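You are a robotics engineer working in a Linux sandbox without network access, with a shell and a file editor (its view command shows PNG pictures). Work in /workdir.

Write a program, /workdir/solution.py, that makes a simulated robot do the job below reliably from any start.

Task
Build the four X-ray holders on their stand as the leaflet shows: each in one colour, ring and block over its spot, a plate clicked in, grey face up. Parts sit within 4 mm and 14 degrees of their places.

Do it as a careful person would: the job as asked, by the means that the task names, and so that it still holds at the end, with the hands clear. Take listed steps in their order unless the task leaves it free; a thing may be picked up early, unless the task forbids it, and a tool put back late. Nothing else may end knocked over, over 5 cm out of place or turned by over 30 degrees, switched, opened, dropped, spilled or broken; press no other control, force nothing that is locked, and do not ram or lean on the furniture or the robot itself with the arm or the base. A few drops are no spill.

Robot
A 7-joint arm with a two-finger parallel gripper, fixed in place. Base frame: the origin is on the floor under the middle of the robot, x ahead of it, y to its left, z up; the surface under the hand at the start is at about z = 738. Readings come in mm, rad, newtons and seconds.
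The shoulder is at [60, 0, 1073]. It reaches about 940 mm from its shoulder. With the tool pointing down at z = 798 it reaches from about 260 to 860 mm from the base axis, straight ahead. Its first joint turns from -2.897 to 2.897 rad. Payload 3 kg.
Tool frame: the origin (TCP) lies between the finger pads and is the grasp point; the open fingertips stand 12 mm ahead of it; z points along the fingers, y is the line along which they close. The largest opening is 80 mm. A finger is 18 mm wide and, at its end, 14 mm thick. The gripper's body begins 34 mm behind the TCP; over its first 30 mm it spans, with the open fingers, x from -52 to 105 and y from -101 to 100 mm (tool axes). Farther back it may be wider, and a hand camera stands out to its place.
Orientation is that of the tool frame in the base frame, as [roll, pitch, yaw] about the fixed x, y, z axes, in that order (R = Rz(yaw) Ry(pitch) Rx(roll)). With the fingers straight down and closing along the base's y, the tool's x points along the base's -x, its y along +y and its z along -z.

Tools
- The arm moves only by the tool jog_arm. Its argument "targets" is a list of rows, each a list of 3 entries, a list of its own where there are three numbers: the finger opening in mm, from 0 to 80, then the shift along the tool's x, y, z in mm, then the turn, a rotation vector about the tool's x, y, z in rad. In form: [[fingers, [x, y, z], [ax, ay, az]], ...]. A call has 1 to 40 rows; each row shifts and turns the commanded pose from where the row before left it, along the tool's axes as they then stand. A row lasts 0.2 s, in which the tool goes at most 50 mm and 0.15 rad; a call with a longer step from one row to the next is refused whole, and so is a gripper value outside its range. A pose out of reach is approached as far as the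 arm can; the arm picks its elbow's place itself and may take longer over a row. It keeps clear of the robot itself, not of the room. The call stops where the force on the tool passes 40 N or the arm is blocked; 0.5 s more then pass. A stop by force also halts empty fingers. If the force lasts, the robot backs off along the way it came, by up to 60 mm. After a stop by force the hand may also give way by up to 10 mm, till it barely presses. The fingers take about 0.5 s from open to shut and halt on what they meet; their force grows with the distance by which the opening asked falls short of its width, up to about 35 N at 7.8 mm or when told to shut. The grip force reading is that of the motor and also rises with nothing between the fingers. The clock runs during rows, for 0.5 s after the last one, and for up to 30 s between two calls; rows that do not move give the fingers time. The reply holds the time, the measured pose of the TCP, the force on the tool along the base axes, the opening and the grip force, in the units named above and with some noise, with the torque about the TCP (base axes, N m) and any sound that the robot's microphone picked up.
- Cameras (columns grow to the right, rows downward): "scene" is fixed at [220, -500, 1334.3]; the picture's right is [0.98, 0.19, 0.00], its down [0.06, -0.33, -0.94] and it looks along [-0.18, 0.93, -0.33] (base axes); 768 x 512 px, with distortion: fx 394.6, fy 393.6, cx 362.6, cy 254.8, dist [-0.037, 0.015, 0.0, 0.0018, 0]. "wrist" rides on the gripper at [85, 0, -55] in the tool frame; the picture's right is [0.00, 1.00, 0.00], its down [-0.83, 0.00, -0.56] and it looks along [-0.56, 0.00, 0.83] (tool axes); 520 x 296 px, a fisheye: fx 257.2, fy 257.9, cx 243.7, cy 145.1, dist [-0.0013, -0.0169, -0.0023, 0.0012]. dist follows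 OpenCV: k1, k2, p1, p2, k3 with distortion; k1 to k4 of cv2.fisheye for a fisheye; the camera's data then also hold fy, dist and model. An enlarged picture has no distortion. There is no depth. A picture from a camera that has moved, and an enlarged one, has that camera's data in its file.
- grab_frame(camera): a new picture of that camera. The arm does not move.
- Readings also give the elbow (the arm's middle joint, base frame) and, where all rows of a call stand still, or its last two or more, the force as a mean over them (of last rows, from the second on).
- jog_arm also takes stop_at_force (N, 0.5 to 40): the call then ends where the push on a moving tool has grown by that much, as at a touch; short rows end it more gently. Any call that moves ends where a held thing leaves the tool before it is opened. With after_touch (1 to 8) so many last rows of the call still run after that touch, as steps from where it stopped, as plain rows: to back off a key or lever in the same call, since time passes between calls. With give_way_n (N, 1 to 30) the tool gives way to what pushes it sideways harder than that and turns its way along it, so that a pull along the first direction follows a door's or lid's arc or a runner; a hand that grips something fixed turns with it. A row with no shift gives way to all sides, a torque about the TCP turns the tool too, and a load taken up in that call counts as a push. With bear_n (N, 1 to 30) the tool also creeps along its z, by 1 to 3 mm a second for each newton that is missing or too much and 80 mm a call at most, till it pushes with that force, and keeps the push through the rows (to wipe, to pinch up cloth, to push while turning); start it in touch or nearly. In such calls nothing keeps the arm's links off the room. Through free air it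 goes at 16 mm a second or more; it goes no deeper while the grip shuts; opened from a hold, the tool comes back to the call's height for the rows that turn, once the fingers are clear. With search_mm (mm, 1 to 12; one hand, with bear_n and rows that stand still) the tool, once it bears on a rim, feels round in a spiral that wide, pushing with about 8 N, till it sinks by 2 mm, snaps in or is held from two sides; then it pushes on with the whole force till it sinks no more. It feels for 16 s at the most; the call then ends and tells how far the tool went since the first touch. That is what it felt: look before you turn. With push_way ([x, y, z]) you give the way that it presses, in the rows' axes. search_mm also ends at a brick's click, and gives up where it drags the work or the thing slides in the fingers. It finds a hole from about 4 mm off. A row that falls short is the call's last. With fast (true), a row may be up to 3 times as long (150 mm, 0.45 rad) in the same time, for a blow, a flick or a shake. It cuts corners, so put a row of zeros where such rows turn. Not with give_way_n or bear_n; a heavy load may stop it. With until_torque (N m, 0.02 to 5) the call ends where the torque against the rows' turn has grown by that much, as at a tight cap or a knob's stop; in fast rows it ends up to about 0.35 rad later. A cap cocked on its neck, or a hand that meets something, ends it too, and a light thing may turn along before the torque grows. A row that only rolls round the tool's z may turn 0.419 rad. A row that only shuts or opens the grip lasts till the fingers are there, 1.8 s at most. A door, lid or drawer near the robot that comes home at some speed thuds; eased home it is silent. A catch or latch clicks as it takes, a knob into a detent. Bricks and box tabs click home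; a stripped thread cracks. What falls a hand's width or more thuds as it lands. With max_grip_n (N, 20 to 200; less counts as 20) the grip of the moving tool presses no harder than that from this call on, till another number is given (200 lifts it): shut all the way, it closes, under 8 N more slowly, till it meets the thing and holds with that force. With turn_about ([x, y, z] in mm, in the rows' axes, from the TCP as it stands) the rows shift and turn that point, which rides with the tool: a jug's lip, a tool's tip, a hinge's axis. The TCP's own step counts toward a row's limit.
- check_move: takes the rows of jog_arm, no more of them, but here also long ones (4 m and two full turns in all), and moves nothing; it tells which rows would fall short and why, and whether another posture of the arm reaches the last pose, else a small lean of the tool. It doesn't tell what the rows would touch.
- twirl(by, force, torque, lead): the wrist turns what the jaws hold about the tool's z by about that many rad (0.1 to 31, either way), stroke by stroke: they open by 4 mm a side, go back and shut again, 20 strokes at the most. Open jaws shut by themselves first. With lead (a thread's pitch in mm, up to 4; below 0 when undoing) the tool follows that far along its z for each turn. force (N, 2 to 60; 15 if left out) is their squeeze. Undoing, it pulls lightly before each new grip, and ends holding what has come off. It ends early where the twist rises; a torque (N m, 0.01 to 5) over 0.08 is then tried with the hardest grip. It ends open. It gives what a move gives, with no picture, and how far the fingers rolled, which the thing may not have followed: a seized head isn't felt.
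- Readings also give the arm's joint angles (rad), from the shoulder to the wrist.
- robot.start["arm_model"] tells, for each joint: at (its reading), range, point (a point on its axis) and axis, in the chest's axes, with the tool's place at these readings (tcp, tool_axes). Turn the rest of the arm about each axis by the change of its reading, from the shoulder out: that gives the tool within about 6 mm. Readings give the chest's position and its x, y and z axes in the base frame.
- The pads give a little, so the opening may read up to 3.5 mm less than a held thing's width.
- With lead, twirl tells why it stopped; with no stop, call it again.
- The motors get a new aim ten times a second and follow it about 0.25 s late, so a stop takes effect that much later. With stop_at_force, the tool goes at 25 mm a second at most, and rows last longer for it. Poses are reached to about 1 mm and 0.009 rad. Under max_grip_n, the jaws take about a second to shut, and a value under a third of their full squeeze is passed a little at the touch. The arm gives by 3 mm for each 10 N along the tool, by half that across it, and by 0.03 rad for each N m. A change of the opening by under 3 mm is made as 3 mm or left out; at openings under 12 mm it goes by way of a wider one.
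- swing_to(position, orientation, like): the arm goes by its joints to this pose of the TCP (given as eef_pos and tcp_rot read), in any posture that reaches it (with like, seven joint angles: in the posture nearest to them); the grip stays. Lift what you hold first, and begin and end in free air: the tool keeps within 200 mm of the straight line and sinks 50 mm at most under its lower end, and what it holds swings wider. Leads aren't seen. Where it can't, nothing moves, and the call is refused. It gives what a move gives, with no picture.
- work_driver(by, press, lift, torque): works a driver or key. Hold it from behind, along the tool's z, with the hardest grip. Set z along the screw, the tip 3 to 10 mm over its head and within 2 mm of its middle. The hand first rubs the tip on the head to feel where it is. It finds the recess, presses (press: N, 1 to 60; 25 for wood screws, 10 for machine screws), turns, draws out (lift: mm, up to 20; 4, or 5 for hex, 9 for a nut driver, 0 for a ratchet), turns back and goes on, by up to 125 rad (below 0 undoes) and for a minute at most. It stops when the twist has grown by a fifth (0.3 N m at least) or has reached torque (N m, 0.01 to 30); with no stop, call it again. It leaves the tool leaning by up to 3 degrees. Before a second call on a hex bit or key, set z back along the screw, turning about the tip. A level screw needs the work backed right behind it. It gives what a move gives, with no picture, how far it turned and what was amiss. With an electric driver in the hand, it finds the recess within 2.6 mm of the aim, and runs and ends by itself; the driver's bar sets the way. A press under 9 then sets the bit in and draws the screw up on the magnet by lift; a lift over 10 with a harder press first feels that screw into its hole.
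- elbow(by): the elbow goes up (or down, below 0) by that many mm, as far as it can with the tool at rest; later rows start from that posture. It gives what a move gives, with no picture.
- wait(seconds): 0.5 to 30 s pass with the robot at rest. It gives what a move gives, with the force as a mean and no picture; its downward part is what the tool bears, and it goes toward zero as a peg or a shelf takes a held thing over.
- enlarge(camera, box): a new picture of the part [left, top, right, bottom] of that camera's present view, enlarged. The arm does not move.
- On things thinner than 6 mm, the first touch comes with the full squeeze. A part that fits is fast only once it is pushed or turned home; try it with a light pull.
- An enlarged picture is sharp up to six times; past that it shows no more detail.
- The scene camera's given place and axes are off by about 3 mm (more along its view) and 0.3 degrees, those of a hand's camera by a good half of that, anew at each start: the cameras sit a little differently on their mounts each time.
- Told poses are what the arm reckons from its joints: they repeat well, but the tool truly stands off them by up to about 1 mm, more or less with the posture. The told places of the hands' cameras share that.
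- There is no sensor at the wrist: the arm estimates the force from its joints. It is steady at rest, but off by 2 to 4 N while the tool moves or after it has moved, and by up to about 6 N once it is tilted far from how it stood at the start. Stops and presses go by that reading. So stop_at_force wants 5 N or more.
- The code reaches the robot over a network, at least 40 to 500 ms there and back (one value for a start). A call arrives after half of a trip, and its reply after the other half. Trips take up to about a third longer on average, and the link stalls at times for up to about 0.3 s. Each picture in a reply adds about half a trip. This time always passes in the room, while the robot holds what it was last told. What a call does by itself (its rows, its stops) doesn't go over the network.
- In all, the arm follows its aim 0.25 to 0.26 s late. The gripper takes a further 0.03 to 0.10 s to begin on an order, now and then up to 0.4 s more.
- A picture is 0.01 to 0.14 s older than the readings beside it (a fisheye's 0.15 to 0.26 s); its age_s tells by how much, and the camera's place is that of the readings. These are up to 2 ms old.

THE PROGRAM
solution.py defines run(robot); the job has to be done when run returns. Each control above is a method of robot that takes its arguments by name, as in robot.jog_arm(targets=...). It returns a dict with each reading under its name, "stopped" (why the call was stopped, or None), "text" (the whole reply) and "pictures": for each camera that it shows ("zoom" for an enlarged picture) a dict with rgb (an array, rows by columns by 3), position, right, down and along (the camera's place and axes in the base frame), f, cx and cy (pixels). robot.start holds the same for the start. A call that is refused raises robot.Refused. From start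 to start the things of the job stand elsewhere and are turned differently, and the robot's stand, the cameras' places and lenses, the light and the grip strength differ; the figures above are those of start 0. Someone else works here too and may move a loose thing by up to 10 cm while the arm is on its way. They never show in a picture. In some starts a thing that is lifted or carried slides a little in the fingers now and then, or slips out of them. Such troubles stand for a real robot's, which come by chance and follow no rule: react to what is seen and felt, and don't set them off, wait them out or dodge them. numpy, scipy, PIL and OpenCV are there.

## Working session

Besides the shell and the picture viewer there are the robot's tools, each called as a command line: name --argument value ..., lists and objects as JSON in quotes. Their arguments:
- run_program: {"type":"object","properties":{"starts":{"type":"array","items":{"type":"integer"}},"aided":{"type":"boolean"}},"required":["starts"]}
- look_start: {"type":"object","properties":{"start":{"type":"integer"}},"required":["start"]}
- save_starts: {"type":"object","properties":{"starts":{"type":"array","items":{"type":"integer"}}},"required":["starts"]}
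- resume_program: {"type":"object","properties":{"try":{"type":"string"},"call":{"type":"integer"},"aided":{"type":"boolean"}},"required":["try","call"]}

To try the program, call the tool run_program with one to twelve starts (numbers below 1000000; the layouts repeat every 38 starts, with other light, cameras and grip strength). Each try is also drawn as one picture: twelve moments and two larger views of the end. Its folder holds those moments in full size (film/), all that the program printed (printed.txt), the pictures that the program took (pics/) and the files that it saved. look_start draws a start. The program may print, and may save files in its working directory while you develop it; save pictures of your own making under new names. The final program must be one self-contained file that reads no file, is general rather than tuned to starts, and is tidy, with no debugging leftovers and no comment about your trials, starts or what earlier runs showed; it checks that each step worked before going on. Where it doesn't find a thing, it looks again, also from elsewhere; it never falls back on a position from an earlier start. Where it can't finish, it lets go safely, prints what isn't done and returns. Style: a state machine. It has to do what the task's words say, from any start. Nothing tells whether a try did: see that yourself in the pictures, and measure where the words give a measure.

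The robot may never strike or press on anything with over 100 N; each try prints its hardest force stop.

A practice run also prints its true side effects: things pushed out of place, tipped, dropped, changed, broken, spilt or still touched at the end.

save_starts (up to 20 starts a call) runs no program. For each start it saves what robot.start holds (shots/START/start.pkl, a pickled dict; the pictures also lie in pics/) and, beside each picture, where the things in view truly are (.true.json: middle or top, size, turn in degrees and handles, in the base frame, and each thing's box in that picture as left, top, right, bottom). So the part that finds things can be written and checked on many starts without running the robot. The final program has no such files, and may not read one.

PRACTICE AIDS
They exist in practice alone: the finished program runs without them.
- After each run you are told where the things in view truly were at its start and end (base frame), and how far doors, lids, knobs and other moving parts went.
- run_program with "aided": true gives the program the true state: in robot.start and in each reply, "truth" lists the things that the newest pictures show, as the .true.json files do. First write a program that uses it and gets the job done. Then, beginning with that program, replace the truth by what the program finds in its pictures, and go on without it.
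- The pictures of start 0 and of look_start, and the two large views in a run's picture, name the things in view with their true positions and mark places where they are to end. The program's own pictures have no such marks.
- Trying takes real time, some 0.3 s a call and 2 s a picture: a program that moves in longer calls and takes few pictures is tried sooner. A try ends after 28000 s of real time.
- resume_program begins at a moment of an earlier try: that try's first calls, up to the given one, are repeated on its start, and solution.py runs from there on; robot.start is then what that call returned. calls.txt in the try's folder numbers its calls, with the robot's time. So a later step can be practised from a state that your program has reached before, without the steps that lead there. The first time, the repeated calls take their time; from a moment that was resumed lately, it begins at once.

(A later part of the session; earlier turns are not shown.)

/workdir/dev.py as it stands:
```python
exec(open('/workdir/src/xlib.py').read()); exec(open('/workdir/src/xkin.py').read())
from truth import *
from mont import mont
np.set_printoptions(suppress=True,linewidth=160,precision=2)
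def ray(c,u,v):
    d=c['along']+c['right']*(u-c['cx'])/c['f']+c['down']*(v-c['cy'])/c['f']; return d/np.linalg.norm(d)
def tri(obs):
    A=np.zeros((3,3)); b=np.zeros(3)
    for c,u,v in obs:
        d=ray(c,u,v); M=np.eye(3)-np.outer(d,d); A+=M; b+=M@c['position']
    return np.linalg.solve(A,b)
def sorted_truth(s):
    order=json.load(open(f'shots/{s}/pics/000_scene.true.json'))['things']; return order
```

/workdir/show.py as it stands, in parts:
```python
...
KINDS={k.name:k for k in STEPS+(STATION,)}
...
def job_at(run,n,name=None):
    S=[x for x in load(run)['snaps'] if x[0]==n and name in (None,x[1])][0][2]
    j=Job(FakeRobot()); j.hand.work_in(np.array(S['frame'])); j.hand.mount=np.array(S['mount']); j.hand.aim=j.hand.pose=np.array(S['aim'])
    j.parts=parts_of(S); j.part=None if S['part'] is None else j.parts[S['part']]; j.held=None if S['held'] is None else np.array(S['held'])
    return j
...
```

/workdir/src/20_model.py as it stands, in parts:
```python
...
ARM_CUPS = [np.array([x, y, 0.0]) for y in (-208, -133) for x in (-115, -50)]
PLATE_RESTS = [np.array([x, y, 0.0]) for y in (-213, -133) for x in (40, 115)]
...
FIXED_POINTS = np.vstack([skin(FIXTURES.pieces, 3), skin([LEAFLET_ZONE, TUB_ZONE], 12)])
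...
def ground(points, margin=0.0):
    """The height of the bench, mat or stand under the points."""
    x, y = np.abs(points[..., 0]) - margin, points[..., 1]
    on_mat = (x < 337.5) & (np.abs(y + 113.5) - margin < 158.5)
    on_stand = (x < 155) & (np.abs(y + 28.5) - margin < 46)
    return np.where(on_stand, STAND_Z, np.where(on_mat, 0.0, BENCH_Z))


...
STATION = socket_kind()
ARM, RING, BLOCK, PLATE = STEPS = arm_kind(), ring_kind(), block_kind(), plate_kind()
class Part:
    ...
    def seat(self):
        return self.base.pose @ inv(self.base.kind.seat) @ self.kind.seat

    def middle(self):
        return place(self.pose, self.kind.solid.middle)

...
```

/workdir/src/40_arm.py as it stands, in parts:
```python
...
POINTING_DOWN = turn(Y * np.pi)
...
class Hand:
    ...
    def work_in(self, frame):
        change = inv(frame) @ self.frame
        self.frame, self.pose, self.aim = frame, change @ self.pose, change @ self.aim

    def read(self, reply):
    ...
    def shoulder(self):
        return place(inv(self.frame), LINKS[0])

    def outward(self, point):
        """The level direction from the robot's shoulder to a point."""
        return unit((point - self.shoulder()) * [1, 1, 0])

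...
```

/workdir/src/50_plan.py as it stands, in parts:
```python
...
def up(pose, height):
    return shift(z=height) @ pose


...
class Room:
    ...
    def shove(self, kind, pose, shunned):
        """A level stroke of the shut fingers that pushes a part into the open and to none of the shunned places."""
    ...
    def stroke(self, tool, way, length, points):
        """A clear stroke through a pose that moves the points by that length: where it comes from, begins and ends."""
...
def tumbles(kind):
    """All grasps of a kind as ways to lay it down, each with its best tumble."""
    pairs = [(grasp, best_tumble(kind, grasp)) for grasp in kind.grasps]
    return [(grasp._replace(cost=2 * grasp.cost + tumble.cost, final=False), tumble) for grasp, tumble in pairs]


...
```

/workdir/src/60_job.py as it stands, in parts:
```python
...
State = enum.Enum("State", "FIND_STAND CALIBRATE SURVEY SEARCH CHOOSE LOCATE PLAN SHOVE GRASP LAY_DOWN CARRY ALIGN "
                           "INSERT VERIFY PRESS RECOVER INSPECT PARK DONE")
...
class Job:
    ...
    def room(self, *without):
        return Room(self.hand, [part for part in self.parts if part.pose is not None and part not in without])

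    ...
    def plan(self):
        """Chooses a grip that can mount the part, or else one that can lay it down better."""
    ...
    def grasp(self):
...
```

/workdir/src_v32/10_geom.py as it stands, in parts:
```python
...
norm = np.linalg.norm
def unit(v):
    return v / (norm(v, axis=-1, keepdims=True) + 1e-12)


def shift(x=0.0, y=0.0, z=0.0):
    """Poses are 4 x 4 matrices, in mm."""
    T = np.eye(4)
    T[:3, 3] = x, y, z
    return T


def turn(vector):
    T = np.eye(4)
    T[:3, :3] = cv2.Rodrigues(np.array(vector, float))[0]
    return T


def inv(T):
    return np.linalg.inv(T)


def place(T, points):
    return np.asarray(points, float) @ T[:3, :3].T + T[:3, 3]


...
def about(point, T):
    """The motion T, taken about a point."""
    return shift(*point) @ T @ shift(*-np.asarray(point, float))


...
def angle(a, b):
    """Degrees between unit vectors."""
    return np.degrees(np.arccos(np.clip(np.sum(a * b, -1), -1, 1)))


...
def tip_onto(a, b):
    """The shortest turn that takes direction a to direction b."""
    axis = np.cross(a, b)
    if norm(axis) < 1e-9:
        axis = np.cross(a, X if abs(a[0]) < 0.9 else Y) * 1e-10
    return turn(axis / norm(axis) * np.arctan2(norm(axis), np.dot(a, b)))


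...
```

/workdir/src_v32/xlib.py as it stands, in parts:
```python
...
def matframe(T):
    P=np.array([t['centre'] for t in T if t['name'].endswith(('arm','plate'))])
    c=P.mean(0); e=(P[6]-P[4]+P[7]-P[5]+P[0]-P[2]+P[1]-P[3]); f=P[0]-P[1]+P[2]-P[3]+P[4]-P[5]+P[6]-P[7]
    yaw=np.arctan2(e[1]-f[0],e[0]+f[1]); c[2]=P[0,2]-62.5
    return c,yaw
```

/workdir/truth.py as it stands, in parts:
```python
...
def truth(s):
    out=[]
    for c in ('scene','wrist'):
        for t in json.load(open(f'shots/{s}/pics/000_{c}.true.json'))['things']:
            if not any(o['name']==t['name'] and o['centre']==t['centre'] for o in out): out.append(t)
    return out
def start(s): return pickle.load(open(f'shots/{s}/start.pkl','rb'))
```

View /workdir/runs/033_start21/film.png

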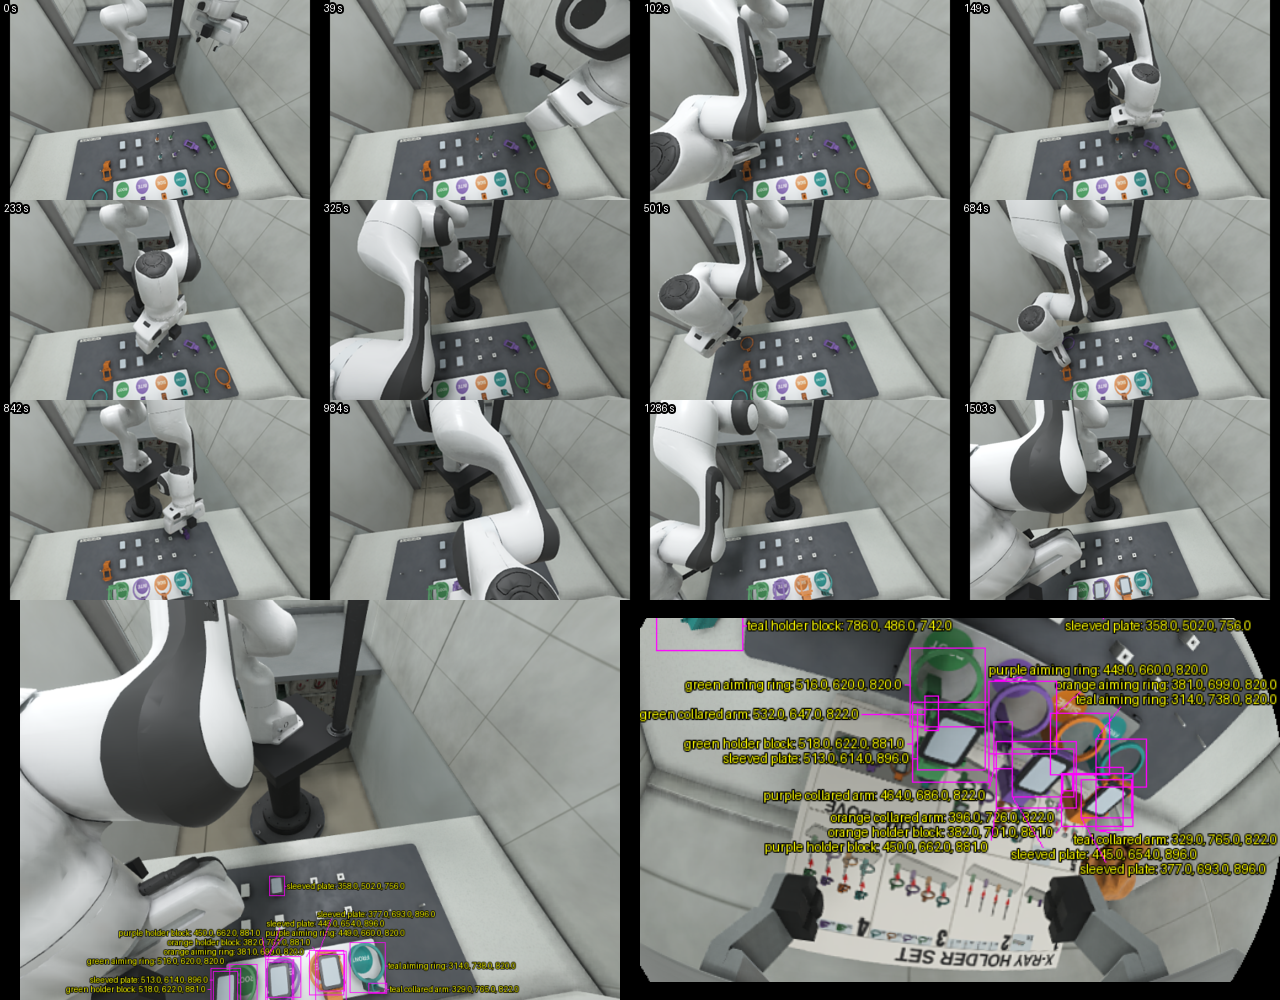

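```bash
cd /workdir; ls runs/033_start21/pics | tail -30; cat show.py; cat mc.py; cat truth.py; ls shots
```

```text
882_zoom.json
882_zoom.png
885_zoom.json
885_zoom.png
889_zoom.json
889_zoom.png
897_zoom.json
897_zoom.png
899_zoom.json
899_zoom.png
913_zoom.json
913_zoom.png
916_zoom.json
916_zoom.png
919_zoom.json
919_zoom.png
922_zoom.json
922_zoom.png
925_zoom.json
925_zoom.png
928_zoom.json
928_zoom.png
931_zoom.json
931_zoom.png
934_zoom.json
934_zoom.png
937_zoom.json
937_zoom.png
940_zoom.json
940_zoom.png
"""show.py RUN idx,idx,... [cols] [scale] [raw]"""
import sys
from dev2 import *
def load(run): return pickle.load(open(glob.glob(f'/workdir/runs/{run}*/log.pkl')[0],'rb'))
KINDS={k.name:k for k in STEPS+(STATION,)}
def parts_of(s):
    parts=[p for k,c,T,d,t in s['parts'] if k=='socket' for p in holder(c,np.array(T))]
    for p,(k,c,T,d,t) in zip(parts,s['parts']): p.pose,p.done,p.tries=None if T is None else np.array(T),d,t
    return parts
def pic_of(e,without=None):
    d=dict(e['data']); d['rgb']=cv2.imdecode(d['rgb'],1)
    p=Picture(d,inv(e['frame']),e['mount'],e['white'])
    p.hiders=[(FINGER,p.tool@turn(Z*a)@shift(y=e['width']/2-0.7)) for a in (0,np.pi)]
    p.raw=d['rgb']
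    if without is not None: p.hiders+=[(FIXTURES,np.eye(4))]+[(q.kind.solid,q.pose) for q in parts_of(e['snap']) if q.pose is not None and (q.colour+' '+q.kind.name) not in without]
    return p
def show(L,idx,cols=3,scale=1,raw=False,out='tmp/a.png'):
    ims=[]
    for i in idx:
        e=L[i]; p=pic_of(e); best={}
        for k,c,T,sh,n in e['fits']:
            if k in KINDS and ((k,c) not in best or merit(Fit(T,sh,n))>merit(best[k,c])): best[k,c]=Fit(T,sh,n)
        p.rgb=p.raw
        im=draw(p,[] if raw else [(s,f.pose) for (k,c),f in best.items() for s,_ in KINDS[k].looks if f.share>0.2])
        cv2.putText(im,'%d #%d %s'%(i,e['n'],e['state']),(4,16),0,0.55,(0,0,255),2)
        ims.append(im)
    mont(ims,out,cols,scale)
if __name__=='__main__':
    a=sys.argv; idx=[j for x in a[2].split(',') for j in (range(int(x.split('-')[0]),int(x.split('-')[1])+1) if '-' in x else [int(x)])]
    show(load(a[1])['log'],idx,int(a[3]) if len(a)>3 else 3,float(a[4]) if len(a)>4 else 1,len(a)>5)
class FakeRobot:
    Refused=RuntimeError
    def __init__(s): s.start=start(0)
def job_at(run,n,name=None):
    S=[x for x in load(run)['snaps'] if x[0]==n and name in (None,x[1])][0][2]
    j=Job(FakeRobot()); j.hand.work_in(np.array(S['frame'])); j.hand.mount=np.array(S['mount']); j.hand.aim=j.hand.pose=np.array(S['aim'])
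    j.parts=parts_of(S); j.part=None if S['part'] is None else j.parts[S['part']]; j.held=None if S['held'] is None else np.array(S['held'])
    return j
def fmt(T): return '%s r%s' % (T[:3, 3].round(2), np.degrees(rotvec(T)).round(1))
"""mc.py kind N [seed]: how many fallen poses can be taken"""
from show import *
from scipy.optimize import minimize
np.set_printoptions(precision=1,suppress=True,linewidth=200)
kind=KINDS[sys.argv[1]]; N=int(sys.argv[2]); only=[int(x) for x in sys.argv[3:]]
j=job_at('026_start11',73,'LOCATE'); hand=j.hand; start_poses=[p.pose for p in j.parts]
def setup(rng):
    same=[p for p in j.parts if p.kind is kind]; order=list(rng.permutation(4)); n=rng.integers(0,4)
    if kind in (ARM,PLATE): order=sorted(order,key=lambda i:round(start_poses[j.parts.index(same[i])][1,3]/30))
    for p,T in zip(j.parts,start_poses):
        if p.kind is STATION: continue
        p.done=STEPS.index(p.kind)<STEPS.index(kind) or p in [same[i] for i in order[:n]]; p.pose=p.seat() if p.done else T
        p.misses=0; p.tries=1; p.shoved=[]
    return same[order[n]]
def settle(part,T):
    pts=np.vstack([FIXED_POINTS]+[place(p.pose,p.kind.fine) for p in j.parts if p is not part and not(p.done and p.kind in (RING,BLOCK,PLATE))])
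    H=np.full((1400,1000),-99.,np.float32); ij=(pts[:,:2]+[700,500]).round().astype(int); np.maximum.at(H,(ij[:,0],ij[:,1]),pts[:,2]); H=cv2.morphologyEx(H,cv2.MORPH_CLOSE,np.ones((7,7)))
    c=place(T,kind.weight_at)
    def at(v):
        U=about(c,turn([v[0],v[1],0]))@T; P=place(U,kind.coarse); ij=(P[:,:2]+[700,500]).round().astype(int)
        return up(U,(np.maximum(H[ij[:,0],ij[:,1]],ground(P))-P[:,2]).max())
    v=np.zeros(2)
    for s in (.3,.05): v=minimize(lambda v:place(at(v),kind.weight_at)[2],v,method='Nelder-Mead',options=dict(initial_simplex=v+np.array([[0,0],[s,0],[0,s]]))).x
    return square_up(at(v)) if kind is ARM else at(v)
import os; NEAR=os.environ.get('NEAR'); res={}; t00=time.time()
for i in only or range(N):
    rng=np.random.default_rng(i); j.part=part=setup(rng); a=part.middle(); b=place(part.seat(),kind.solid.middle)
    while True:
        xy=a+(b-a)*(0 if kind in (ARM,PLATE) and i%2 else rng.uniform(.2,1))+rng.normal(0,25,3)
        if NEAR:
            xy=a+rng.normal(0,55,3)
            if xy[1]<-300 or xy[1]>25: continue
        rests=kind.rests+[kind.bottoms[0]]*(3 if kind is not ARM else 0); down=rests[rng.integers(len(rests))]
        T=settle(part,shift(*xy[:2])@turn(Z*rng.uniform(0,7))@tip_onto(down,-Z)@shift(*-np.array(kind.weight_at,float)))
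        if (lambda P:(P[:,2]-ground(P)).min())(place(T,kind.coarse))<10 and angle(-T[2,:3],down)<35: break
    part.pose=T; log=[]; t0=time.time(); out='loop'
    for k in range(6):
        s=j.plan()
        if s is State.GRASP: out=('final' if j.pick.grasp.final else 'relay')+('*' if getattr(j.pick.grasp,'askew',0) else '')+('+shove' if k else ''); break
        part.shoved.append(place(part.pose,kind.weight_at)); st=j.room(part).shove(kind,part.pose,part.shoved)
        if not st: out='stuck'; break
        d=(st[2]-st[1])[:3,3]; d-=5*unit(d); part.pose=settle(part,shift(*d)@part.pose); log.append(d[:2].round().tolist())
    res[out]=res.get(out,0)+1
    if out in('stuck','loop') or only: print(i,out,place(T,kind.solid.middle),'down',-T[2,:3],'x',T[:3,0],log,'%.0fs'%(time.time()-t0))
print(kind.name,res,'%.0fs'%(time.time()-t00))
import json,pickle,numpy as np
def truth(s):
    out=[]
    for c in ('scene','wrist'):
        for t in json.load(open(f'shots/{s}/pics/000_{c}.true.json'))['things']:
            if not any(o['name']==t['name'] and o['centre']==t['centre'] for o in out): out.append(t)
    return out
def start(s): return pickle.load(open(f'shots/{s}/start.pkl','rb'))
0
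1
10
11
12
13
14
15
16
17
18
19
2
3
4
5
6
7
76
77
78
79
8
80
81
82
83
84
85
86
87
88
89
9
90
91
92
93
94
95
```

```bash
cd /workdir && cat dev2.py | head -40; cat > tmp/t.py <<'P'
from show import *
np.set_printoptions(precision=1,suppress=True,linewidth=200)
print(start(0)['arm_model'])
for s in range(20):
    T=truth(s); st=start(s)
    S=[t for t in T if t['name']=='holder stand']
    arms=[t for t in T if t['name'].endswith('arm')]
    rows=[]
    for t in T:
        if t['name'].endswith(('ring','block')):
            rows.append((round(norm(np.array(t['centre'])-[60,0,1073])),t['name']))
    print(s,np.array(st['chest position']),sorted(rows)[-3:])
print(T[0])
P
./py tmp/t.py
```

```text
import dev, pickle, json, time
from dev import matframe, sorted_truth, start, truth, mont
import glob
for f in sorted(glob.glob('/workdir/src/[0-7][0-9]_*.py')): exec(compile(open(f).read(),f,'exec'))
def draw(pic,items,flip=True,edges=None):
    im=np.clip(pic.rgb[:,:,::-1],0,255).astype(np.uint8).copy()
    for shape,pose in items:
        p,_=shape.outline(place(inv(pose),pic.eye)); w=place(pose,p)
        for u in pic.pixels(w[~hidden(pic.hiders,pic.eye,w)]): 
            if np.abs(u).max()<5000: cv2.circle(im,tuple((u*16).astype(int)),16,(0,255,255),-1,cv2.LINE_AA,4)
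    for e in edges or []:
        for u,f in zip(e.uv,e.found):
            if f: cv2.circle(im,tuple((u*16).astype(int)),12,(0,0,255),-1,cv2.LINE_AA,4)
    return im[::-1,::-1].copy() if flip else im
def bundle(P,free,bodies,reaches=(4,3,2,1.5,1,.7,.5,.4),mount=lambda P:nudge([P[k] for k in ('mx','my','mz','ma','mb','mc')]),prior={}):
    """bodies: (shapefn,posefn,colour,pics)"""
    from scipy.optimize import least_squares
    for reach in reaches:
        E=[]
        for sf,pf,col,pics in bodies:
            sh=Shape(sf(P),1.0); tree=cKDTree(sh.points); es=[]
            for pic in pics:
                pic.set_mount(MOUNT@mount(P)); e=Edges(pic,sh,col,pf(P),reach); e.idx=tree.query(e.points)[1]; es.append(e)
            E.append((sh,es))
        def res(x,split=False):
            Q=dict(P); Q.update(zip(free,x)); out=[]; M=MOUNT@mount(Q)
            for (sf,pf,col,pics),(sh,es) in zip(bodies,E):
                a,b=np.vstack(sf(Q))[sh.ends.T]; pts=a+(b-a)*sh.shares; T=pf(Q)
                for e in es:
                    e.points=pts[e.idx]; e.picture.set_mount(M); out.append((e.errors(T)+(e.normals@[Q.get('du',0),Q.get('dv',0)]+Q.get('fat',0))/e.scale)[e.found>0])
            if split: return out
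            return np.concatenate(out+[[(Q[k]-m)/s*0.1 for k,(m,s) in prior.items()]])
        r=least_squares(res,[P[k] for k in free],loss='cauchy',f_scale=reach/4,x_scale='jac',max_nfev=8); P.update(zip(free,r.x))
    print([(len(o),round(float(np.median(np.abs(o))),2)) for o in res(r.x,True) if len(o)])
    print({k:round(float(P[k]),4 if abs(P[k])<0.1 else 2) for k in free})
    return P
{'at': [1.31929, -0.01798, 0.00436, 2.167, 0.00052, 0.9917, 1.32296], 'range': [[-2.86234, 2.86234], [-1.72788, 1.72788], [-2.86234, 2.86234], [0.10472, 3.03687], [-2.86234, 2.86234], [-0.57596, 3.12414], [-3.64774, 2.07694]], 'point': [[60.0, 0.0, 0.0], [60.0, 0.0, 0.0], [58.6, -5.5, 315.9], [78.8, 74.5, 317.4], [168.5, 430.0, 176.7], [168.5, 430.0, 176.7], [190.0, 515.4, 69.8]], 'axis': [[0.0, 0.0, 1.0], [-0.9685, 0.2489, 0.0], [-0.0045, -0.0174, 0.9998], [-0.9696, 0.2447, -0.0001], [0.205, 0.812, -0.5465], [-0.9695, 0.245, 0.0004], [-0.0002, 0.001, -1.0]], 'slides': [False, False, False, False, False, False, False], 'tcp': [190.0, 515.5, -30.2], 'tool_axes': [[-1.0, -0.0003, 0.0002], [-0.0003, 1.0, 0.001], [-0.0002, 0.001, -1.0]]}
0 [   0.1    0.2 1073.1] [(876, 'teal aiming ring'), (906, 'orange aiming ring'), (919, 'purple aiming ring')]
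1 [  -0.    -0.1 1072.9] [(845, 'orange aiming ring'), (846, 'green aiming ring'), (906, 'purple aiming ring')]
2 [  -0.1    0.1 1073.1] [(766, 'teal aiming ring'), (792, 'orange aiming ring'), (804, 'purple aiming ring')]
3 [  -0.2   -0.1 1072.9] [(802, 'orange aiming ring'), (816, 'teal aiming ring'), (926, 'purple aiming ring')]
4 [  -0.1   -0.  1072.9] [(849, 'teal aiming ring'), (853, 'green aiming ring'), (882, 'orange aiming ring')]
5 [   0.    -0.1 1073. ] [(815, 'orange aiming ring'), (845, 'purple aiming ring'), (870, 'teal holder block')]
6 [  -0.2    0.  1073.1] [(862, 'purple aiming ring'), (865, 'teal aiming ring'), (875, 'orange aiming ring')]
7 [   0.1    0.1 1073. ] [(747, 'teal aiming ring'), (774, 'green aiming ring'), (847, 'purple aiming ring')]
8 [  -0.1    0.1 1073. ] [(810, 'teal aiming ring'), (814, 'green aiming ring'), (907, 'teal holder block')]
9 [  -0.1    0.1 1073. ] [(782, 'orange aiming ring'), (803, 'teal aiming ring'), (861, 'teal holder block')]
10 [  -0.1    0.2 1072.9] [(848, 'purple aiming ring'), (874, 'green aiming ring'), (890, 'orange aiming ring')]
11 [  -0.     0.1 1072.9] [(768, 'teal aiming ring'), (777, 'orange aiming ring'), (867, 'purple aiming ring')]
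12 [   0.    -0.1 1073. ] [(788, 'teal aiming ring'), (792, 'orange aiming ring'), (801, 'purple aiming ring')]
13 [  -0.1    0.2 1072.9] [(775, 'purple aiming ring'), (787, 'orange aiming ring'), (826, 'teal holder block')]
14 [   0.     0.2 1073.1] [(865, 'orange aiming ring'), (880, 'purple aiming ring'), (905, 'teal aiming ring')]
15 [  -0.    0. 1073.] [(849, 'teal aiming ring'), (851, 'orange aiming ring'), (865, 'teal holder block')]
16 [   0.     0.2 1072.9] [(832, 'orange aiming ring'), (855, 'teal aiming ring'), (858, 'purple aiming ring')]
17 [  -0.    -0.2 1073.1] [(741, 'teal holder block'), (769, 'green aiming ring'), (838, 'purple aiming ring')]
18 [  -0.1   -0.1 1073. ] [(842, 'green aiming ring'), (871, 'orange aiming ring'), (921, 'purple aiming ring')]
19 [   0.1   -0.  1073.1] [(812, 'teal aiming ring'), (831, 'purple aiming ring'), (882, 'orange aiming ring')]
{'name': 'teal collared arm', 'centre': [472.0, 498.0, 817.0], 'size': [13.0, 13.0, 125.0], 'yaw': -47.0, 'tilt': 0, 'foot_top_z': [755.0, 880.0], 'box': [201, 232, 211, 261]}
```

save_starts --starts '[20,21,22,23,24]'

```text
shots/20: start.pkl, pics/000_scene.true.json, pics/000_wrist.true.json
shots/21: start.pkl, pics/000_scene.true.json, pics/000_wrist.true.json
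shots/22: start.pkl, pics/000_scene.true.json, pics/000_wrist.true.json
shots/23: start.pkl, pics/000_scene.true.json, pics/000_wrist.true.json
shots/24: start.pkl, pics/000_scene.true.json, pics/000_wrist.true.json
```

```bash
cd /workdir && sed -n 1,40p dev.py | cut -c1-200; cat > tmp/t.py <<'P'
from show import *
np.set_printoptions(precision=0,suppress=True,linewidth=250)
for s in range(25):
    T=truth(s); F=matframe(s)
    sh=place(inv(F),[60,0,1073])
    rows=[]
    for t in T:
        if t['name'].endswith(('ring','block')):
            c=place(inv(F),t['centre']); d=norm(c-sh)
            if d>885 or abs(c[0])>330 or c[1]>20: rows.append('%s %s(%.0f,%.0f) t%d d%.0f'%(t['name'][0],t['name'].split()[-1],c[0],c[1],t['tilt'],d))
    print(s,sh,'; '.join(rows))
P
./py tmp/t.py
```

```text
exec(open('/workdir/src/xlib.py').read()); exec(open('/workdir/src/xkin.py').read())
from truth import *
from mont import mont
np.set_printoptions(suppress=True,linewidth=160,precision=2)
def ray(c,u,v):
    d=c['along']+c['right']*(u-c['cx'])/c['f']+c['down']*(v-c['cy'])/c['f']; return d/np.linalg.norm(d)
def tri(obs):
    A=np.zeros((3,3)); b=np.zeros(3)
    for c,u,v in obs:
        d=ray(c,u,v); M=np.eye(3)-np.outer(d,d); A+=M; b+=M@c['position']
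    return np.linalg.solve(A,b)
def sorted_truth(s):
    order=json.load(open(f'shots/{s}/pics/000_scene.true.json'))['things']; return orderTraceback (most recent call last):
  File "/workdir/tmp/t.py", line 4, in <module>
    T=truth(s); F=matframe(s)
                  ~~~~~~~~^^^
  File "<string>", line 64, in matframe
TypeError: 'int' object is not iterable
```

```bash
cd /workdir && sed -n 60,68p src/xlib.py; sed -i 's/F=matframe(s)/F=matframe(T)/' tmp/t.py; ./py tmp/t.py
```

```text
        R=Rz(az)@Ry(-(el-np.radians(34.27)))@DOWN
        c=np.asarray(P)-dist*(R@[-.5631,0,.8264]); return c-R@[85,0,-55],R
    def save(s): pickle.dump(s.log,open('log.pkl','wb'))
def matframe(T):
    P=np.array([t['centre'] for t in T if t['name'].endswith(('arm','plate'))])
    c=P.mean(0); e=(P[6]-P[4]+P[7]-P[5]+P[0]-P[2]+P[1]-P[3]); f=P[0]-P[1]+P[2]-P[3]+P[4]-P[5]+P[6]-P[7]
    yaw=np.arctan2(e[1]-f[0],e[0]+f[1]); c[2]=P[0,2]-62.5
    return c,yawTraceback (most recent call last):
  File "/workdir/tmp/t.py", line 5, in <module>
    sh=place(inv(F),[60,0,1073])
             ~~~^^^
  File "/workdir/src/10_geom.py", line 26, in inv
    return np.linalg.inv(T)
           ~~~~~~~~~~~~~^^^
    a, wrap = _makearray(a)
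              ~~~~~~~~~~^^^
    new = asarray(a)
ValueError: setting an array element with a sequence. The requested array has an inhomogeneous shape after 1 dimensions. The detected shape was (2,) + inhomogeneous part.
```

```bash
cd /workdir && cat >> show.py <<'P'
def frame_of(s):
    c,yaw=matframe(truth(s)); m=np.mean(ARM_CUPS+PLATE_RESTS,0)
    return shift(*c)@turn(Z*yaw)@shift(*-m)
P
sed -i 's/F=matframe(T)/F=frame_of(s)/' tmp/t.py; ./py tmp/t.py
```

```text
0 [ -50. -794.  326.] o ring(-291,19) t0 d906; p ring(359,-36) t12 d919
1 [   6. -775.  320.] p ring(378,-13) t0 d906
2 [ -31. -678.  318.] t block(355,-133) t74 d738
3 [ -68. -724.  314.] t block(337,-124) t29 d786; p ring(381,23) t0 d926
4 [  12. -784.  320.] t block(387,-169) t29 d790; p ring(370,-87) t0 d847
5 [ -43. -725.  322.] t block(392,-46) t29 d870
6 [ -30. -792.  316.] t block(358,-200) t38 d774; p ring(347,-81) t14 d862
7 [ -25. -703.  322.] 
8 [ -75. -712.  318.] t block(398,-8) t29 d907
9 [ -79. -696.  330.] t block(387,-55) t29 d861
10 [  -7. -798.  324.] t block(387,-175) t29 d807; o ring(-300,-19) t0 d890
11 [ -64. -673.  322.] p ring(395,-12) t0 d867
12 [ -39. -694.  330.] 
13 [   1. -671.  332.] p ring(380,-82) t0 d775
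14 [  14. -764.  314.] t ring(272,48) t21 d905; p ring(392,-34) t0 d880
15 [ -43. -763.  330.] t block(377,-84) t29 d865
16 [ -84. -759.  320.] p ring(348,-87) t16 d858
17 [ -77. -697.  316.] p ring(351,-46) t14 d838
18 [  24. -761.  332.] p ring(372,26) t10 d921
19 [  34. -774.  318.] 
20 [-121. -752.  322.] t block(397,-156) t29 d854; p ring(321,-52) t0 d885
21 [  36. -797.  328.] t block(418,-11) t29 d934; o ring(-300,-19) t0 d905; p ring(298,21) t0 d915
22 [  -1. -734.  320.] t block(334,-118) t29 d768; o block(319,46) t20 d901
23 [ -79. -672.  330.] p ring(389,-87) t0 d819
24 [-144. -652.  330.] p ring(376,4) t0 d901
```

```bash
cd /workdir && nproc && cat > mcfar.py <<'P'
"""mcfar.py kind a b [v]: far-out poses"""
from show import *
from scipy.optimize import minimize
np.set_printoptions(precision=1,suppress=True,linewidth=200)
j=job_at('026_start11',73,'LOCATE'); hand=j.hand; start_poses=[p.pose for p in j.parts]
def settle(part,T):
    kind=part.kind
    pts=np.vstack([FIXED_POINTS]+[place(p.pose,p.kind.fine) for p in j.parts if p is not part and not(p.done and p.kind in (RING,BLOCK,PLATE))])
    H=np.full((1400,1000),-99.,np.float32); ij=(pts[:,:2]+[700,500]).round().astype(int); np.maximum.at(H,(ij[:,0],ij[:,1]),pts[:,2]); H=cv2.morphologyEx(H,cv2.MORPH_CLOSE,np.ones((7,7)))
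    c=place(T,kind.weight_at)
    def at(v):
        U=about(c,turn([v[0],v[1],0]))@T; P=place(U,kind.coarse); ij=(P[:,:2]+[700,500]).round().astype(int)
        return up(U,(np.maximum(H[ij[:,0],ij[:,1]],ground(P))-P[:,2]).max())
    v=np.zeros(2)
    for s in (.1,.03): v=minimize(lambda v:place(at(v),kind.weight_at)[2],v,method='Nelder-Mead',options=dict(initial_simplex=v+np.array([[0,0],[s,0],[0,s]]))).x
    return at(v)
def setup(kind):
    part=[p for p in j.parts if p.kind is kind and p.colour==('teal' if kind is BLOCK else 'purple')][0]
    for p,T in zip(j.parts,start_poses):
        if p.kind is STATION: continue
        p.done=STEPS.index(p.kind)<=STEPS.index(kind) and p is not part; p.pose=p.seat() if p.done else T
        p.misses=0; p.tries=1; p.shoved_from=[]
    j.part=part; return part
def case(kind,i,lo=890,hi=965):
    rng=np.random.default_rng(i); part=setup(kind); want=rng.uniform(lo,hi)
    while True:
        hand.work_in(frame_of(rng.integers(25))); 
        xy=np.c_[rng.uniform(230,425,50),rng.uniform(-100,55,50),np.zeros(50)]
        ok=np.abs(norm(xy-hand.shoulder(),axis=1)-want)<2
        if ok.any(): xy=xy[ok][0]; break
    hand.aim=hand.pose=shift(250,-150,200)@turn(Z*1)@POINTING_DOWN
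    rests=kind.rests+[kind.bottoms[0]]*(12 if kind is BLOCK else 5); down=rests[rng.integers(len(rests))]
    part.pose=settle(part,shift(*xy[:2])@turn(Z*rng.uniform(0,7))@tip_onto(down,-Z)@shift(*-kind.solid.middle))
    return part
def one(a):
    kind=KINDS[a[0]]; i=a[1]
    part=case(kind,i); T=part.pose; d0=norm(part.middle()-hand.shoulder()); log=[]; t0=time.process_time(); out='loop'
    for k in range(6):
        s=j.plan()
        if s is State.GRASP: out=('final' if j.pick.grasp.final else 'relay')+('+shove' if k else ''); break
        if s.name=='DRAG':
            d=(j.stroke[2]-j.stroke[1])[:3,3]; log.append('drag')
        else:
            part.shoved_from.append(place(part.pose,kind.weight_at)); st=j.room(part).shove(kind,part.pose,part.shoved_from)
            if not st: out='stuck'; break
            d=(st[2]-st[1])[:3,3]; d-=5*unit(d)
        part.pose=settle(part,shift(*d)@part.pose); log.append(d[:2].round().tolist())
    return (round(d0),i,out,place(T,kind.solid.middle),(-T[2,:3]),round(angle(unit(T[:3,1]*[1,1,0]),hand.outward(T[:3,3]))),log,'%.0fs'%(time.process_time()-t0))
if __name__=='__main__':
    import multiprocessing as mp
    for k in STEPS: tumbles(k)
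    with mp.Pool(4) as P: R=P.map(one,[(sys.argv[1],i) for i in range(int(sys.argv[2]),int(sys.argv[3]))],1)
    for r in sorted(R,key=lambda r:r[:2]): print(*r)
P
cat py; time OMP_NUM_THREADS=1 OPENBLAS_NUM_THREADS=1 timeout 560 ./py mcfar.py block 0 50
```

```text
2
#!/bin/bash
PYTHONPATH=$PYTHONPATH:/workdir exec python3 "$@"
real	9m20.024s
user	0m7.275s
sys	0m0.270s
```

```bash
cd /workdir && pkill -f mcfar; python3 - <<'P'
s=open('/workdir/mcfar.py').read()
s=s.replace("        if s.name=='DRAG':","        if os.environ.get('NOSHOVE') and s is State.SHOVE: out='nogrip'; break\n        if s.name=='DRAG':").replace("from scipy","import os\nfrom scipy").replace("Pool(4)","Pool(2)")
open('/workdir/mcfar.py','w').write(s)
P
time NOSHOVE=1 OMP_NUM_THREADS=1 OPENBLAS_NUM_THREADS=1 timeout 560 ./py mcfar.py block 0 40
```

```text
891 3 relay [363.3 -19.8  26. ] [0.  0.9 0.3] 154 [] 0s
891 34 nogrip [349.1 -29.6   0.5] [ 0.  -0.3 -0.9] 81 [] 0s
893 29 nogrip [347.    3.4   1.6] [ 0.  -0.6 -0.8] 110 [] 1s
897 11 nogrip [233.9  44.4   9.3] [ 0.  -0.6 -0.8] 30 [] 1s
897 12 relay [361.3  12.   26.1] [0.  0.9 0.4] 76 [] 0s
900 32 final [362.8 -24.4   0.5] [ 0.  -0.3 -0.9] 24 [] 0s
901 25 relay [319.4 -36.8   6.1] [ 0.  -0.5 -0.9] 59 [] 0s
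903 36 final [339.1 -27.8   5. ] [-0.  -0.5 -0.9] 44 [] 0s
904 2 nogrip [404.   52.2  11.4] [ 0.9  0.3 -0. ] 63 [] 0s
907 30 relay [313.8  32.9   1.5] [-0.  -0.4 -0.9] 25 [] 0s
912 8 relay [318.5  48.5   0.5] [ 0.  -0.3 -0.9] 36 [] 0s
912 20 relay [375.6 -39.8  -3.9] [-0.  -0.5 -0.9] 49 [] 0s
912 35 nogrip [238.3  23.7   3.4] [ 0.  -0.4 -0.9] 7 [] 1s
916 24 final [401.7   2.8  -3.9] [ 0.  -0.5 -0.9] 31 [] 0s
918 22 relay [396.7 -16.7  -3.9] [-0.  -0.5 -0.9] 179 [] 0s
921 18 nogrip [342.5  45.8  -3.9] [ 0.  -0.5 -0.9] 60 [] 0s
922 19 relay [408.9   4.5  -3.9] [-0.  -0.5 -0.9] 44 [] 0s
923 38 relay [413.6 -42.   12.4] [-0.   0.3  1. ] 42 [] 0s
925 33 relay [407.1  15.7  -3.9] [ 0.  -0.5 -0.9] 46 [] 0s
926 26 nogrip [351.3  51.2   5.4] [-0.9 -0.1 -0.5] 117 [] 1s
930 1 nogrip [372.6 -15.2  -0.9] [-0.  -0.5 -0.8] 92 [] 0s
931 6 relay [414.5  42.8  -3.9] [-0.  -0.5 -0.9] 157 [] 0s
931 39 nogrip [410.2  19.9  -3.9] [-0.  -0.5 -0.9] 63 [] 0s
933 16 relay [400.6 -50.5  -3.9] [-0.  -0.5 -0.9] 147 [] 0s
935 0 relay [421.3  54.2  11.4] [ 0.9  0.3 -0. ] 11 [] 0s
936 7 relay [385.4  51.8  -3.9] [-0.  -0.5 -0.9] 156 [] 0s
938 27 relay [415.3  32.6  11.4] [ 0.9  0.3 -0. ] 79 [] 1s
940 23 nogrip [317.5  22.9   2.1] [ 0.2 -0.4 -0.9] 29 [] 0s
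943 15 nogrip [394.6  54.7  -3.9] [-0.  -0.5 -0.9] 137 [] 1s
945 37 relay [387.6   9.3  -3.9] [-0.  -0.5 -0.9] 146 [] 0s
946 21 nogrip [304.2  53.7   1.6] [-0.  -0.6 -0.8] 95 [] 0s
950 5 nogrip [398.6 -26.1  -3.9] [ 0.  -0.5 -0.9] 104 [] 0s
950 14 relay [328.9  38.3  10.3] [ 1. -0.  0.] 130 [] 0s
951 28 relay [358.2  40.1  11.4] [ 0.9  0.3 -0. ] 23 [] 0s
952 17 nogrip [326.3  36.    9.7] [ 0.8  0.  -0.6] 111 [] 0s
953 9 relay [373.6  -0.6  11.4] [ 0.9  0.3 -0. ] 148 [] 0s
956 10 nogrip [393.3  10.   12.4] [-0.   0.3  1. ] 58 [] 0s
957 13 relay [421.  -34.   -3.9] [-0.  -0.5 -0.9] 165 [] 0s
960 4 nogrip [383.4  -2.9  -3.9] [-0.  -0.5 -0.9] 66 [] 0s
960 31 relay [404.6  35.9  -3.9] [ 0.  -0.5 -0.9] 179 [] 0s
real	0m16.957s
user	0m25.532s
sys	0m0.224s
```

```bash
cd /workdir && export OMP_NUM_THREADS=1 OPENBLAS_NUM_THREADS=1; time NOSHOVE=1 timeout 560 ./py mcfar.py ring 0 70; grep -n -i "askew" -r src_v15 src_v23 src_v28 tmp/*.py | head
```

```text
887 65 relay [232.3  42.9  17.6] [ 0.   0.2 -1. ] 153 [] 0s
889 34 relay [351.5 -30.    6.1] [-0.   0.2 -1. ] 81 [] 0s
891 53 relay [386.7 -74.5  -1. ] [-0. -0. -1.] 70 [] 0s
892 29 relay [349.5   3.3   6.5] [ 0.  -0.2 -1. ] 110 [] 0s
894 3 final [359.7 -23.6   4.8] [ 0.1  0.1 -1. ] 24 [] 0s
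895 36 relay [339.3 -28.1  27.3] [0.8 0.6 0. ] 83 [] 0s
896 11 relay [233.6  44.   10.6] [ 0.   0.1 -1. ] 30 [] 0s
896 44 relay [363.  -68.    4.7] [ 0.1  0.1 -1. ] 21 [] 0s
900 25 relay [319.3 -36.7   9. ] [-0. -0. -1.] 59 [] 0s
900 32 final [364.7 -23.4   4.2] [ 0.1  0.1 -1. ] 24 [] 0s
902 54 final [326. -22.   9.] [-0. -0. -1.] 19 [] 0s
906 12 relay [357.1  15.7   5.2] [-0.1  0.2 -1. ] 101 [] 0s
908 2 relay [404.   52.2  -1. ] [-0. -0. -1.] 81 [] 0s
908 24 relay [401.7   2.8  17.5] [ 0.8  0.6 -0. ] 6 [] 0s
909 30 relay [313.7  34.1  -1.8] [ 0. -0.  1.] 49 [] 0s
911 20 relay [375.5 -39.7  -1. ] [-0. -0. -1.] 49 [] 0s
911 35 relay [238.5  24.5   9. ] [-0. -0. -1.] 7 [] 1s
911 60 final [328.1 -28.5   9. ] [-0. -0. -1.] 14 [] 0s
911 61 relay [403.6   2.6  17.5] [-0.8  0.6 -0. ] 136 [] 0s
912 58 relay [367.1 -10.4   4.5] [-0.  -0.2 -1. ] 117 [] 0s
913 8 relay [318.6  50.8   5.4] [ 0.1  0.2 -1. ] 36 [] 0s
914 67 relay [381.8  53.1  17.5] [ 0.8  0.6 -0. ] 71 [] 0s
916 22 relay [396.6 -16.7  -1. ] [-0. -0. -1.] 179 [] 0s
917 49 relay [370.8  -6.7   4. ] [-0.1  0.1 -1. ] 97 [] 0s
918 48 relay [416.7  31.   -1. ] [-0. -0. -1.] 144 [] 0s
919 18 relay [343.1  46.5   4.9] [ 0.2  0.  -1. ] 61 [] 1s
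921 19 relay [409.    4.5  -1. ] [-0. -0. -1.] 44 [] 0s
922 68 relay [233.4  48.3  14.6] [-0.1 -0.1 -1. ] 46 [] 0s
923 6 relay [414.5  42.7  17.5] [ 0.8  0.6 -0. ] 118 [] 0s
923 26 relay [351.5  51.6  17.5] [-0.8  0.6 -0. ] 80 [] 0s
924 33 relay [407.1  15.8  -1. ] [-0. -0. -1.] 46 [] 1s
926 16 relay [400.6 -50.5  17.5] [ 0.8  0.6 -0. ] 108 [] 0s
927 59 nogrip [238.4  46.4  17.6] [-0.3  0.2 -0.9] 110 [] 1s
929 1 relay [373.5 -16.    3.9] [ 0.  -0.1 -1. ] 91 [] 0s
929 38 relay [413.6 -42.   -5.9] [-0.  -0.2  1. ] 42 [] 1s
929 69 relay [338.5   8.    8.7] [ 0.1  0.3 -1. ] 37 [] 0s
930 39 relay [410.1  19.9  -1. ] [-0. -0. -1.] 63 [] 0s
931 43 nogrip [311.5  24.5  26.6] [-0.7  0.7  0.1] 4 [] 0s
931 45 relay [357.9  12.6   5.2] [ 0.1  0.2 -1. ] 29 [] 0s
931 63 relay [413.5  35.5  -1. ] [-0. -0. -1.] 124 [] 0s
934 52 relay [337.3  10.4   9. ] [-0. -0. -1.] 76 [] 0s
934 62 relay [392.2  30.7  -1. ] [-0. -0. -1.] 15 [] 0s
935 7 relay [385.4  51.7  -1. ] [-0. -0. -1.] 156 [] 0s
937 56 relay [404.6  42.3  17.5] [-0.8  0.6 -0. ] 43 [] 0s
939 0 relay [421.3  54.2  -1. ] [-0. -0. -1.] 7 [] 0s
940 23 relay [318.7  24.6   9. ] [-0. -0. -1.] 34 [] 0s
941 42 nogrip [386.9  -2.3  17.5] [ 0.8  0.6 -0. ] 178 [] 0s
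941 57 relay [380.3  -5.3  -1. ] [-0. -0. -1.] 9 [] 0s
942 15 relay [394.5  54.7  -1. ] [-0. -0. -1.] 137 [] 1s
943 27 relay [415.3  32.6  -1. ] [-0. -0. -1.] 60 [] 1s
944 37 relay [387.6   9.2  -1. ] [-0. -0. -1.] 146 [] 0s
944 40 relay [413.7 -39.7  -1. ] [-0. -0. -1.] 145 [] 0s
945 14 nogrip [328.9  38.5  27.5] [ 0.8  0.6 -0. ] 170 [] 0s
945 47 relay [404.9  51.9  -1. ] [-0. -0. -1.] 175 [] 1s
946 21 relay [303.   55.7   6.5] [-0.2 -0.1 -1. ] 96 [] 0s
949 5 nogrip [398.6 -26.   -1. ] [-0. -0. -1.] 104 [] 0s
949 50 relay [370.   40.2  -1. ] [-0. -0. -1.] 155 [] 0s
952 46 nogrip [270.6  45.7  13.5] [-0.  -0.1 -1. ] 70 [] 0s
953 28 nogrip [358.9  40.3   4.6] [ 0.   0.2 -1. ] 41 [] 0s
953 55 relay [318.9  54.6   7.1] [ 0.  -0.1 -1. ] 175 [] 0s
954 17 relay [327.1  37.    6.3] [-0.2 -0.  -1. ] 111 [] 1s
954 66 nogrip [325.7  44.1  25.9] [-0.4  0.9  0. ] 21 [] 0s
956 9 nogrip [374.1  -0.5   3.9] [-0.  -0.1 -1. ] 127 [] 0s
956 13 relay [420.9 -34.1  -1. ] [-0. -0. -1.] 165 [] 0s
959 31 relay [404.6  35.8  -1. ] [-0. -0. -1.] 179 [] 0s
961 4 nogrip [383.4  -2.9  -5.9] [-0.  -0.2  1. ] 110 [] 0s
961 64 nogrip [376.6  39.3  -1. ] [-0. -0. -1.] 119 [] 0s
962 10 nogrip [393.3  10.   -5.9] [-0.  -0.2  1. ] 58 [] 0s
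962 41 nogrip [382.    2.1  -1. ] [-0. -0. -1.] 107 [] 0s
962 51 nogrip [398.3  23.8  -5.9] [-0.  -0.2  1. ] 112 [] 0s
src_v23/32_fit.py:221:    askew = turn(Z * np.angle(-np.mean((square @ [1, 1j]) ** 4)) / 4)[:2, :2]
src_v23/32_fit.py:222:    misfit = np.abs(np.abs(square @ askew).max(1) - 1).mean() * 2
src_v23/32_fit.py:223:    return misfit, facing @ tip_onto(Z, unit(np.r_[middle, 1])), stretch @ askew
src_v28/32_fit.py:227:    askew = turn(Z * np.angle(-np.mean((square @ [1, 1j]) ** 4)) / 4)[:2, :2]
src_v28/32_fit.py:228:    misfit = np.abs(np.abs(square @ askew).max(1) - 1).mean() * 2
src_v28/32_fit.py:229:    return misfit, facing @ tip_onto(Z, unit(np.r_[middle, 1])), stretch @ askew
real	0m24.043s
user	0m39.635s
sys	0m0.230s
```

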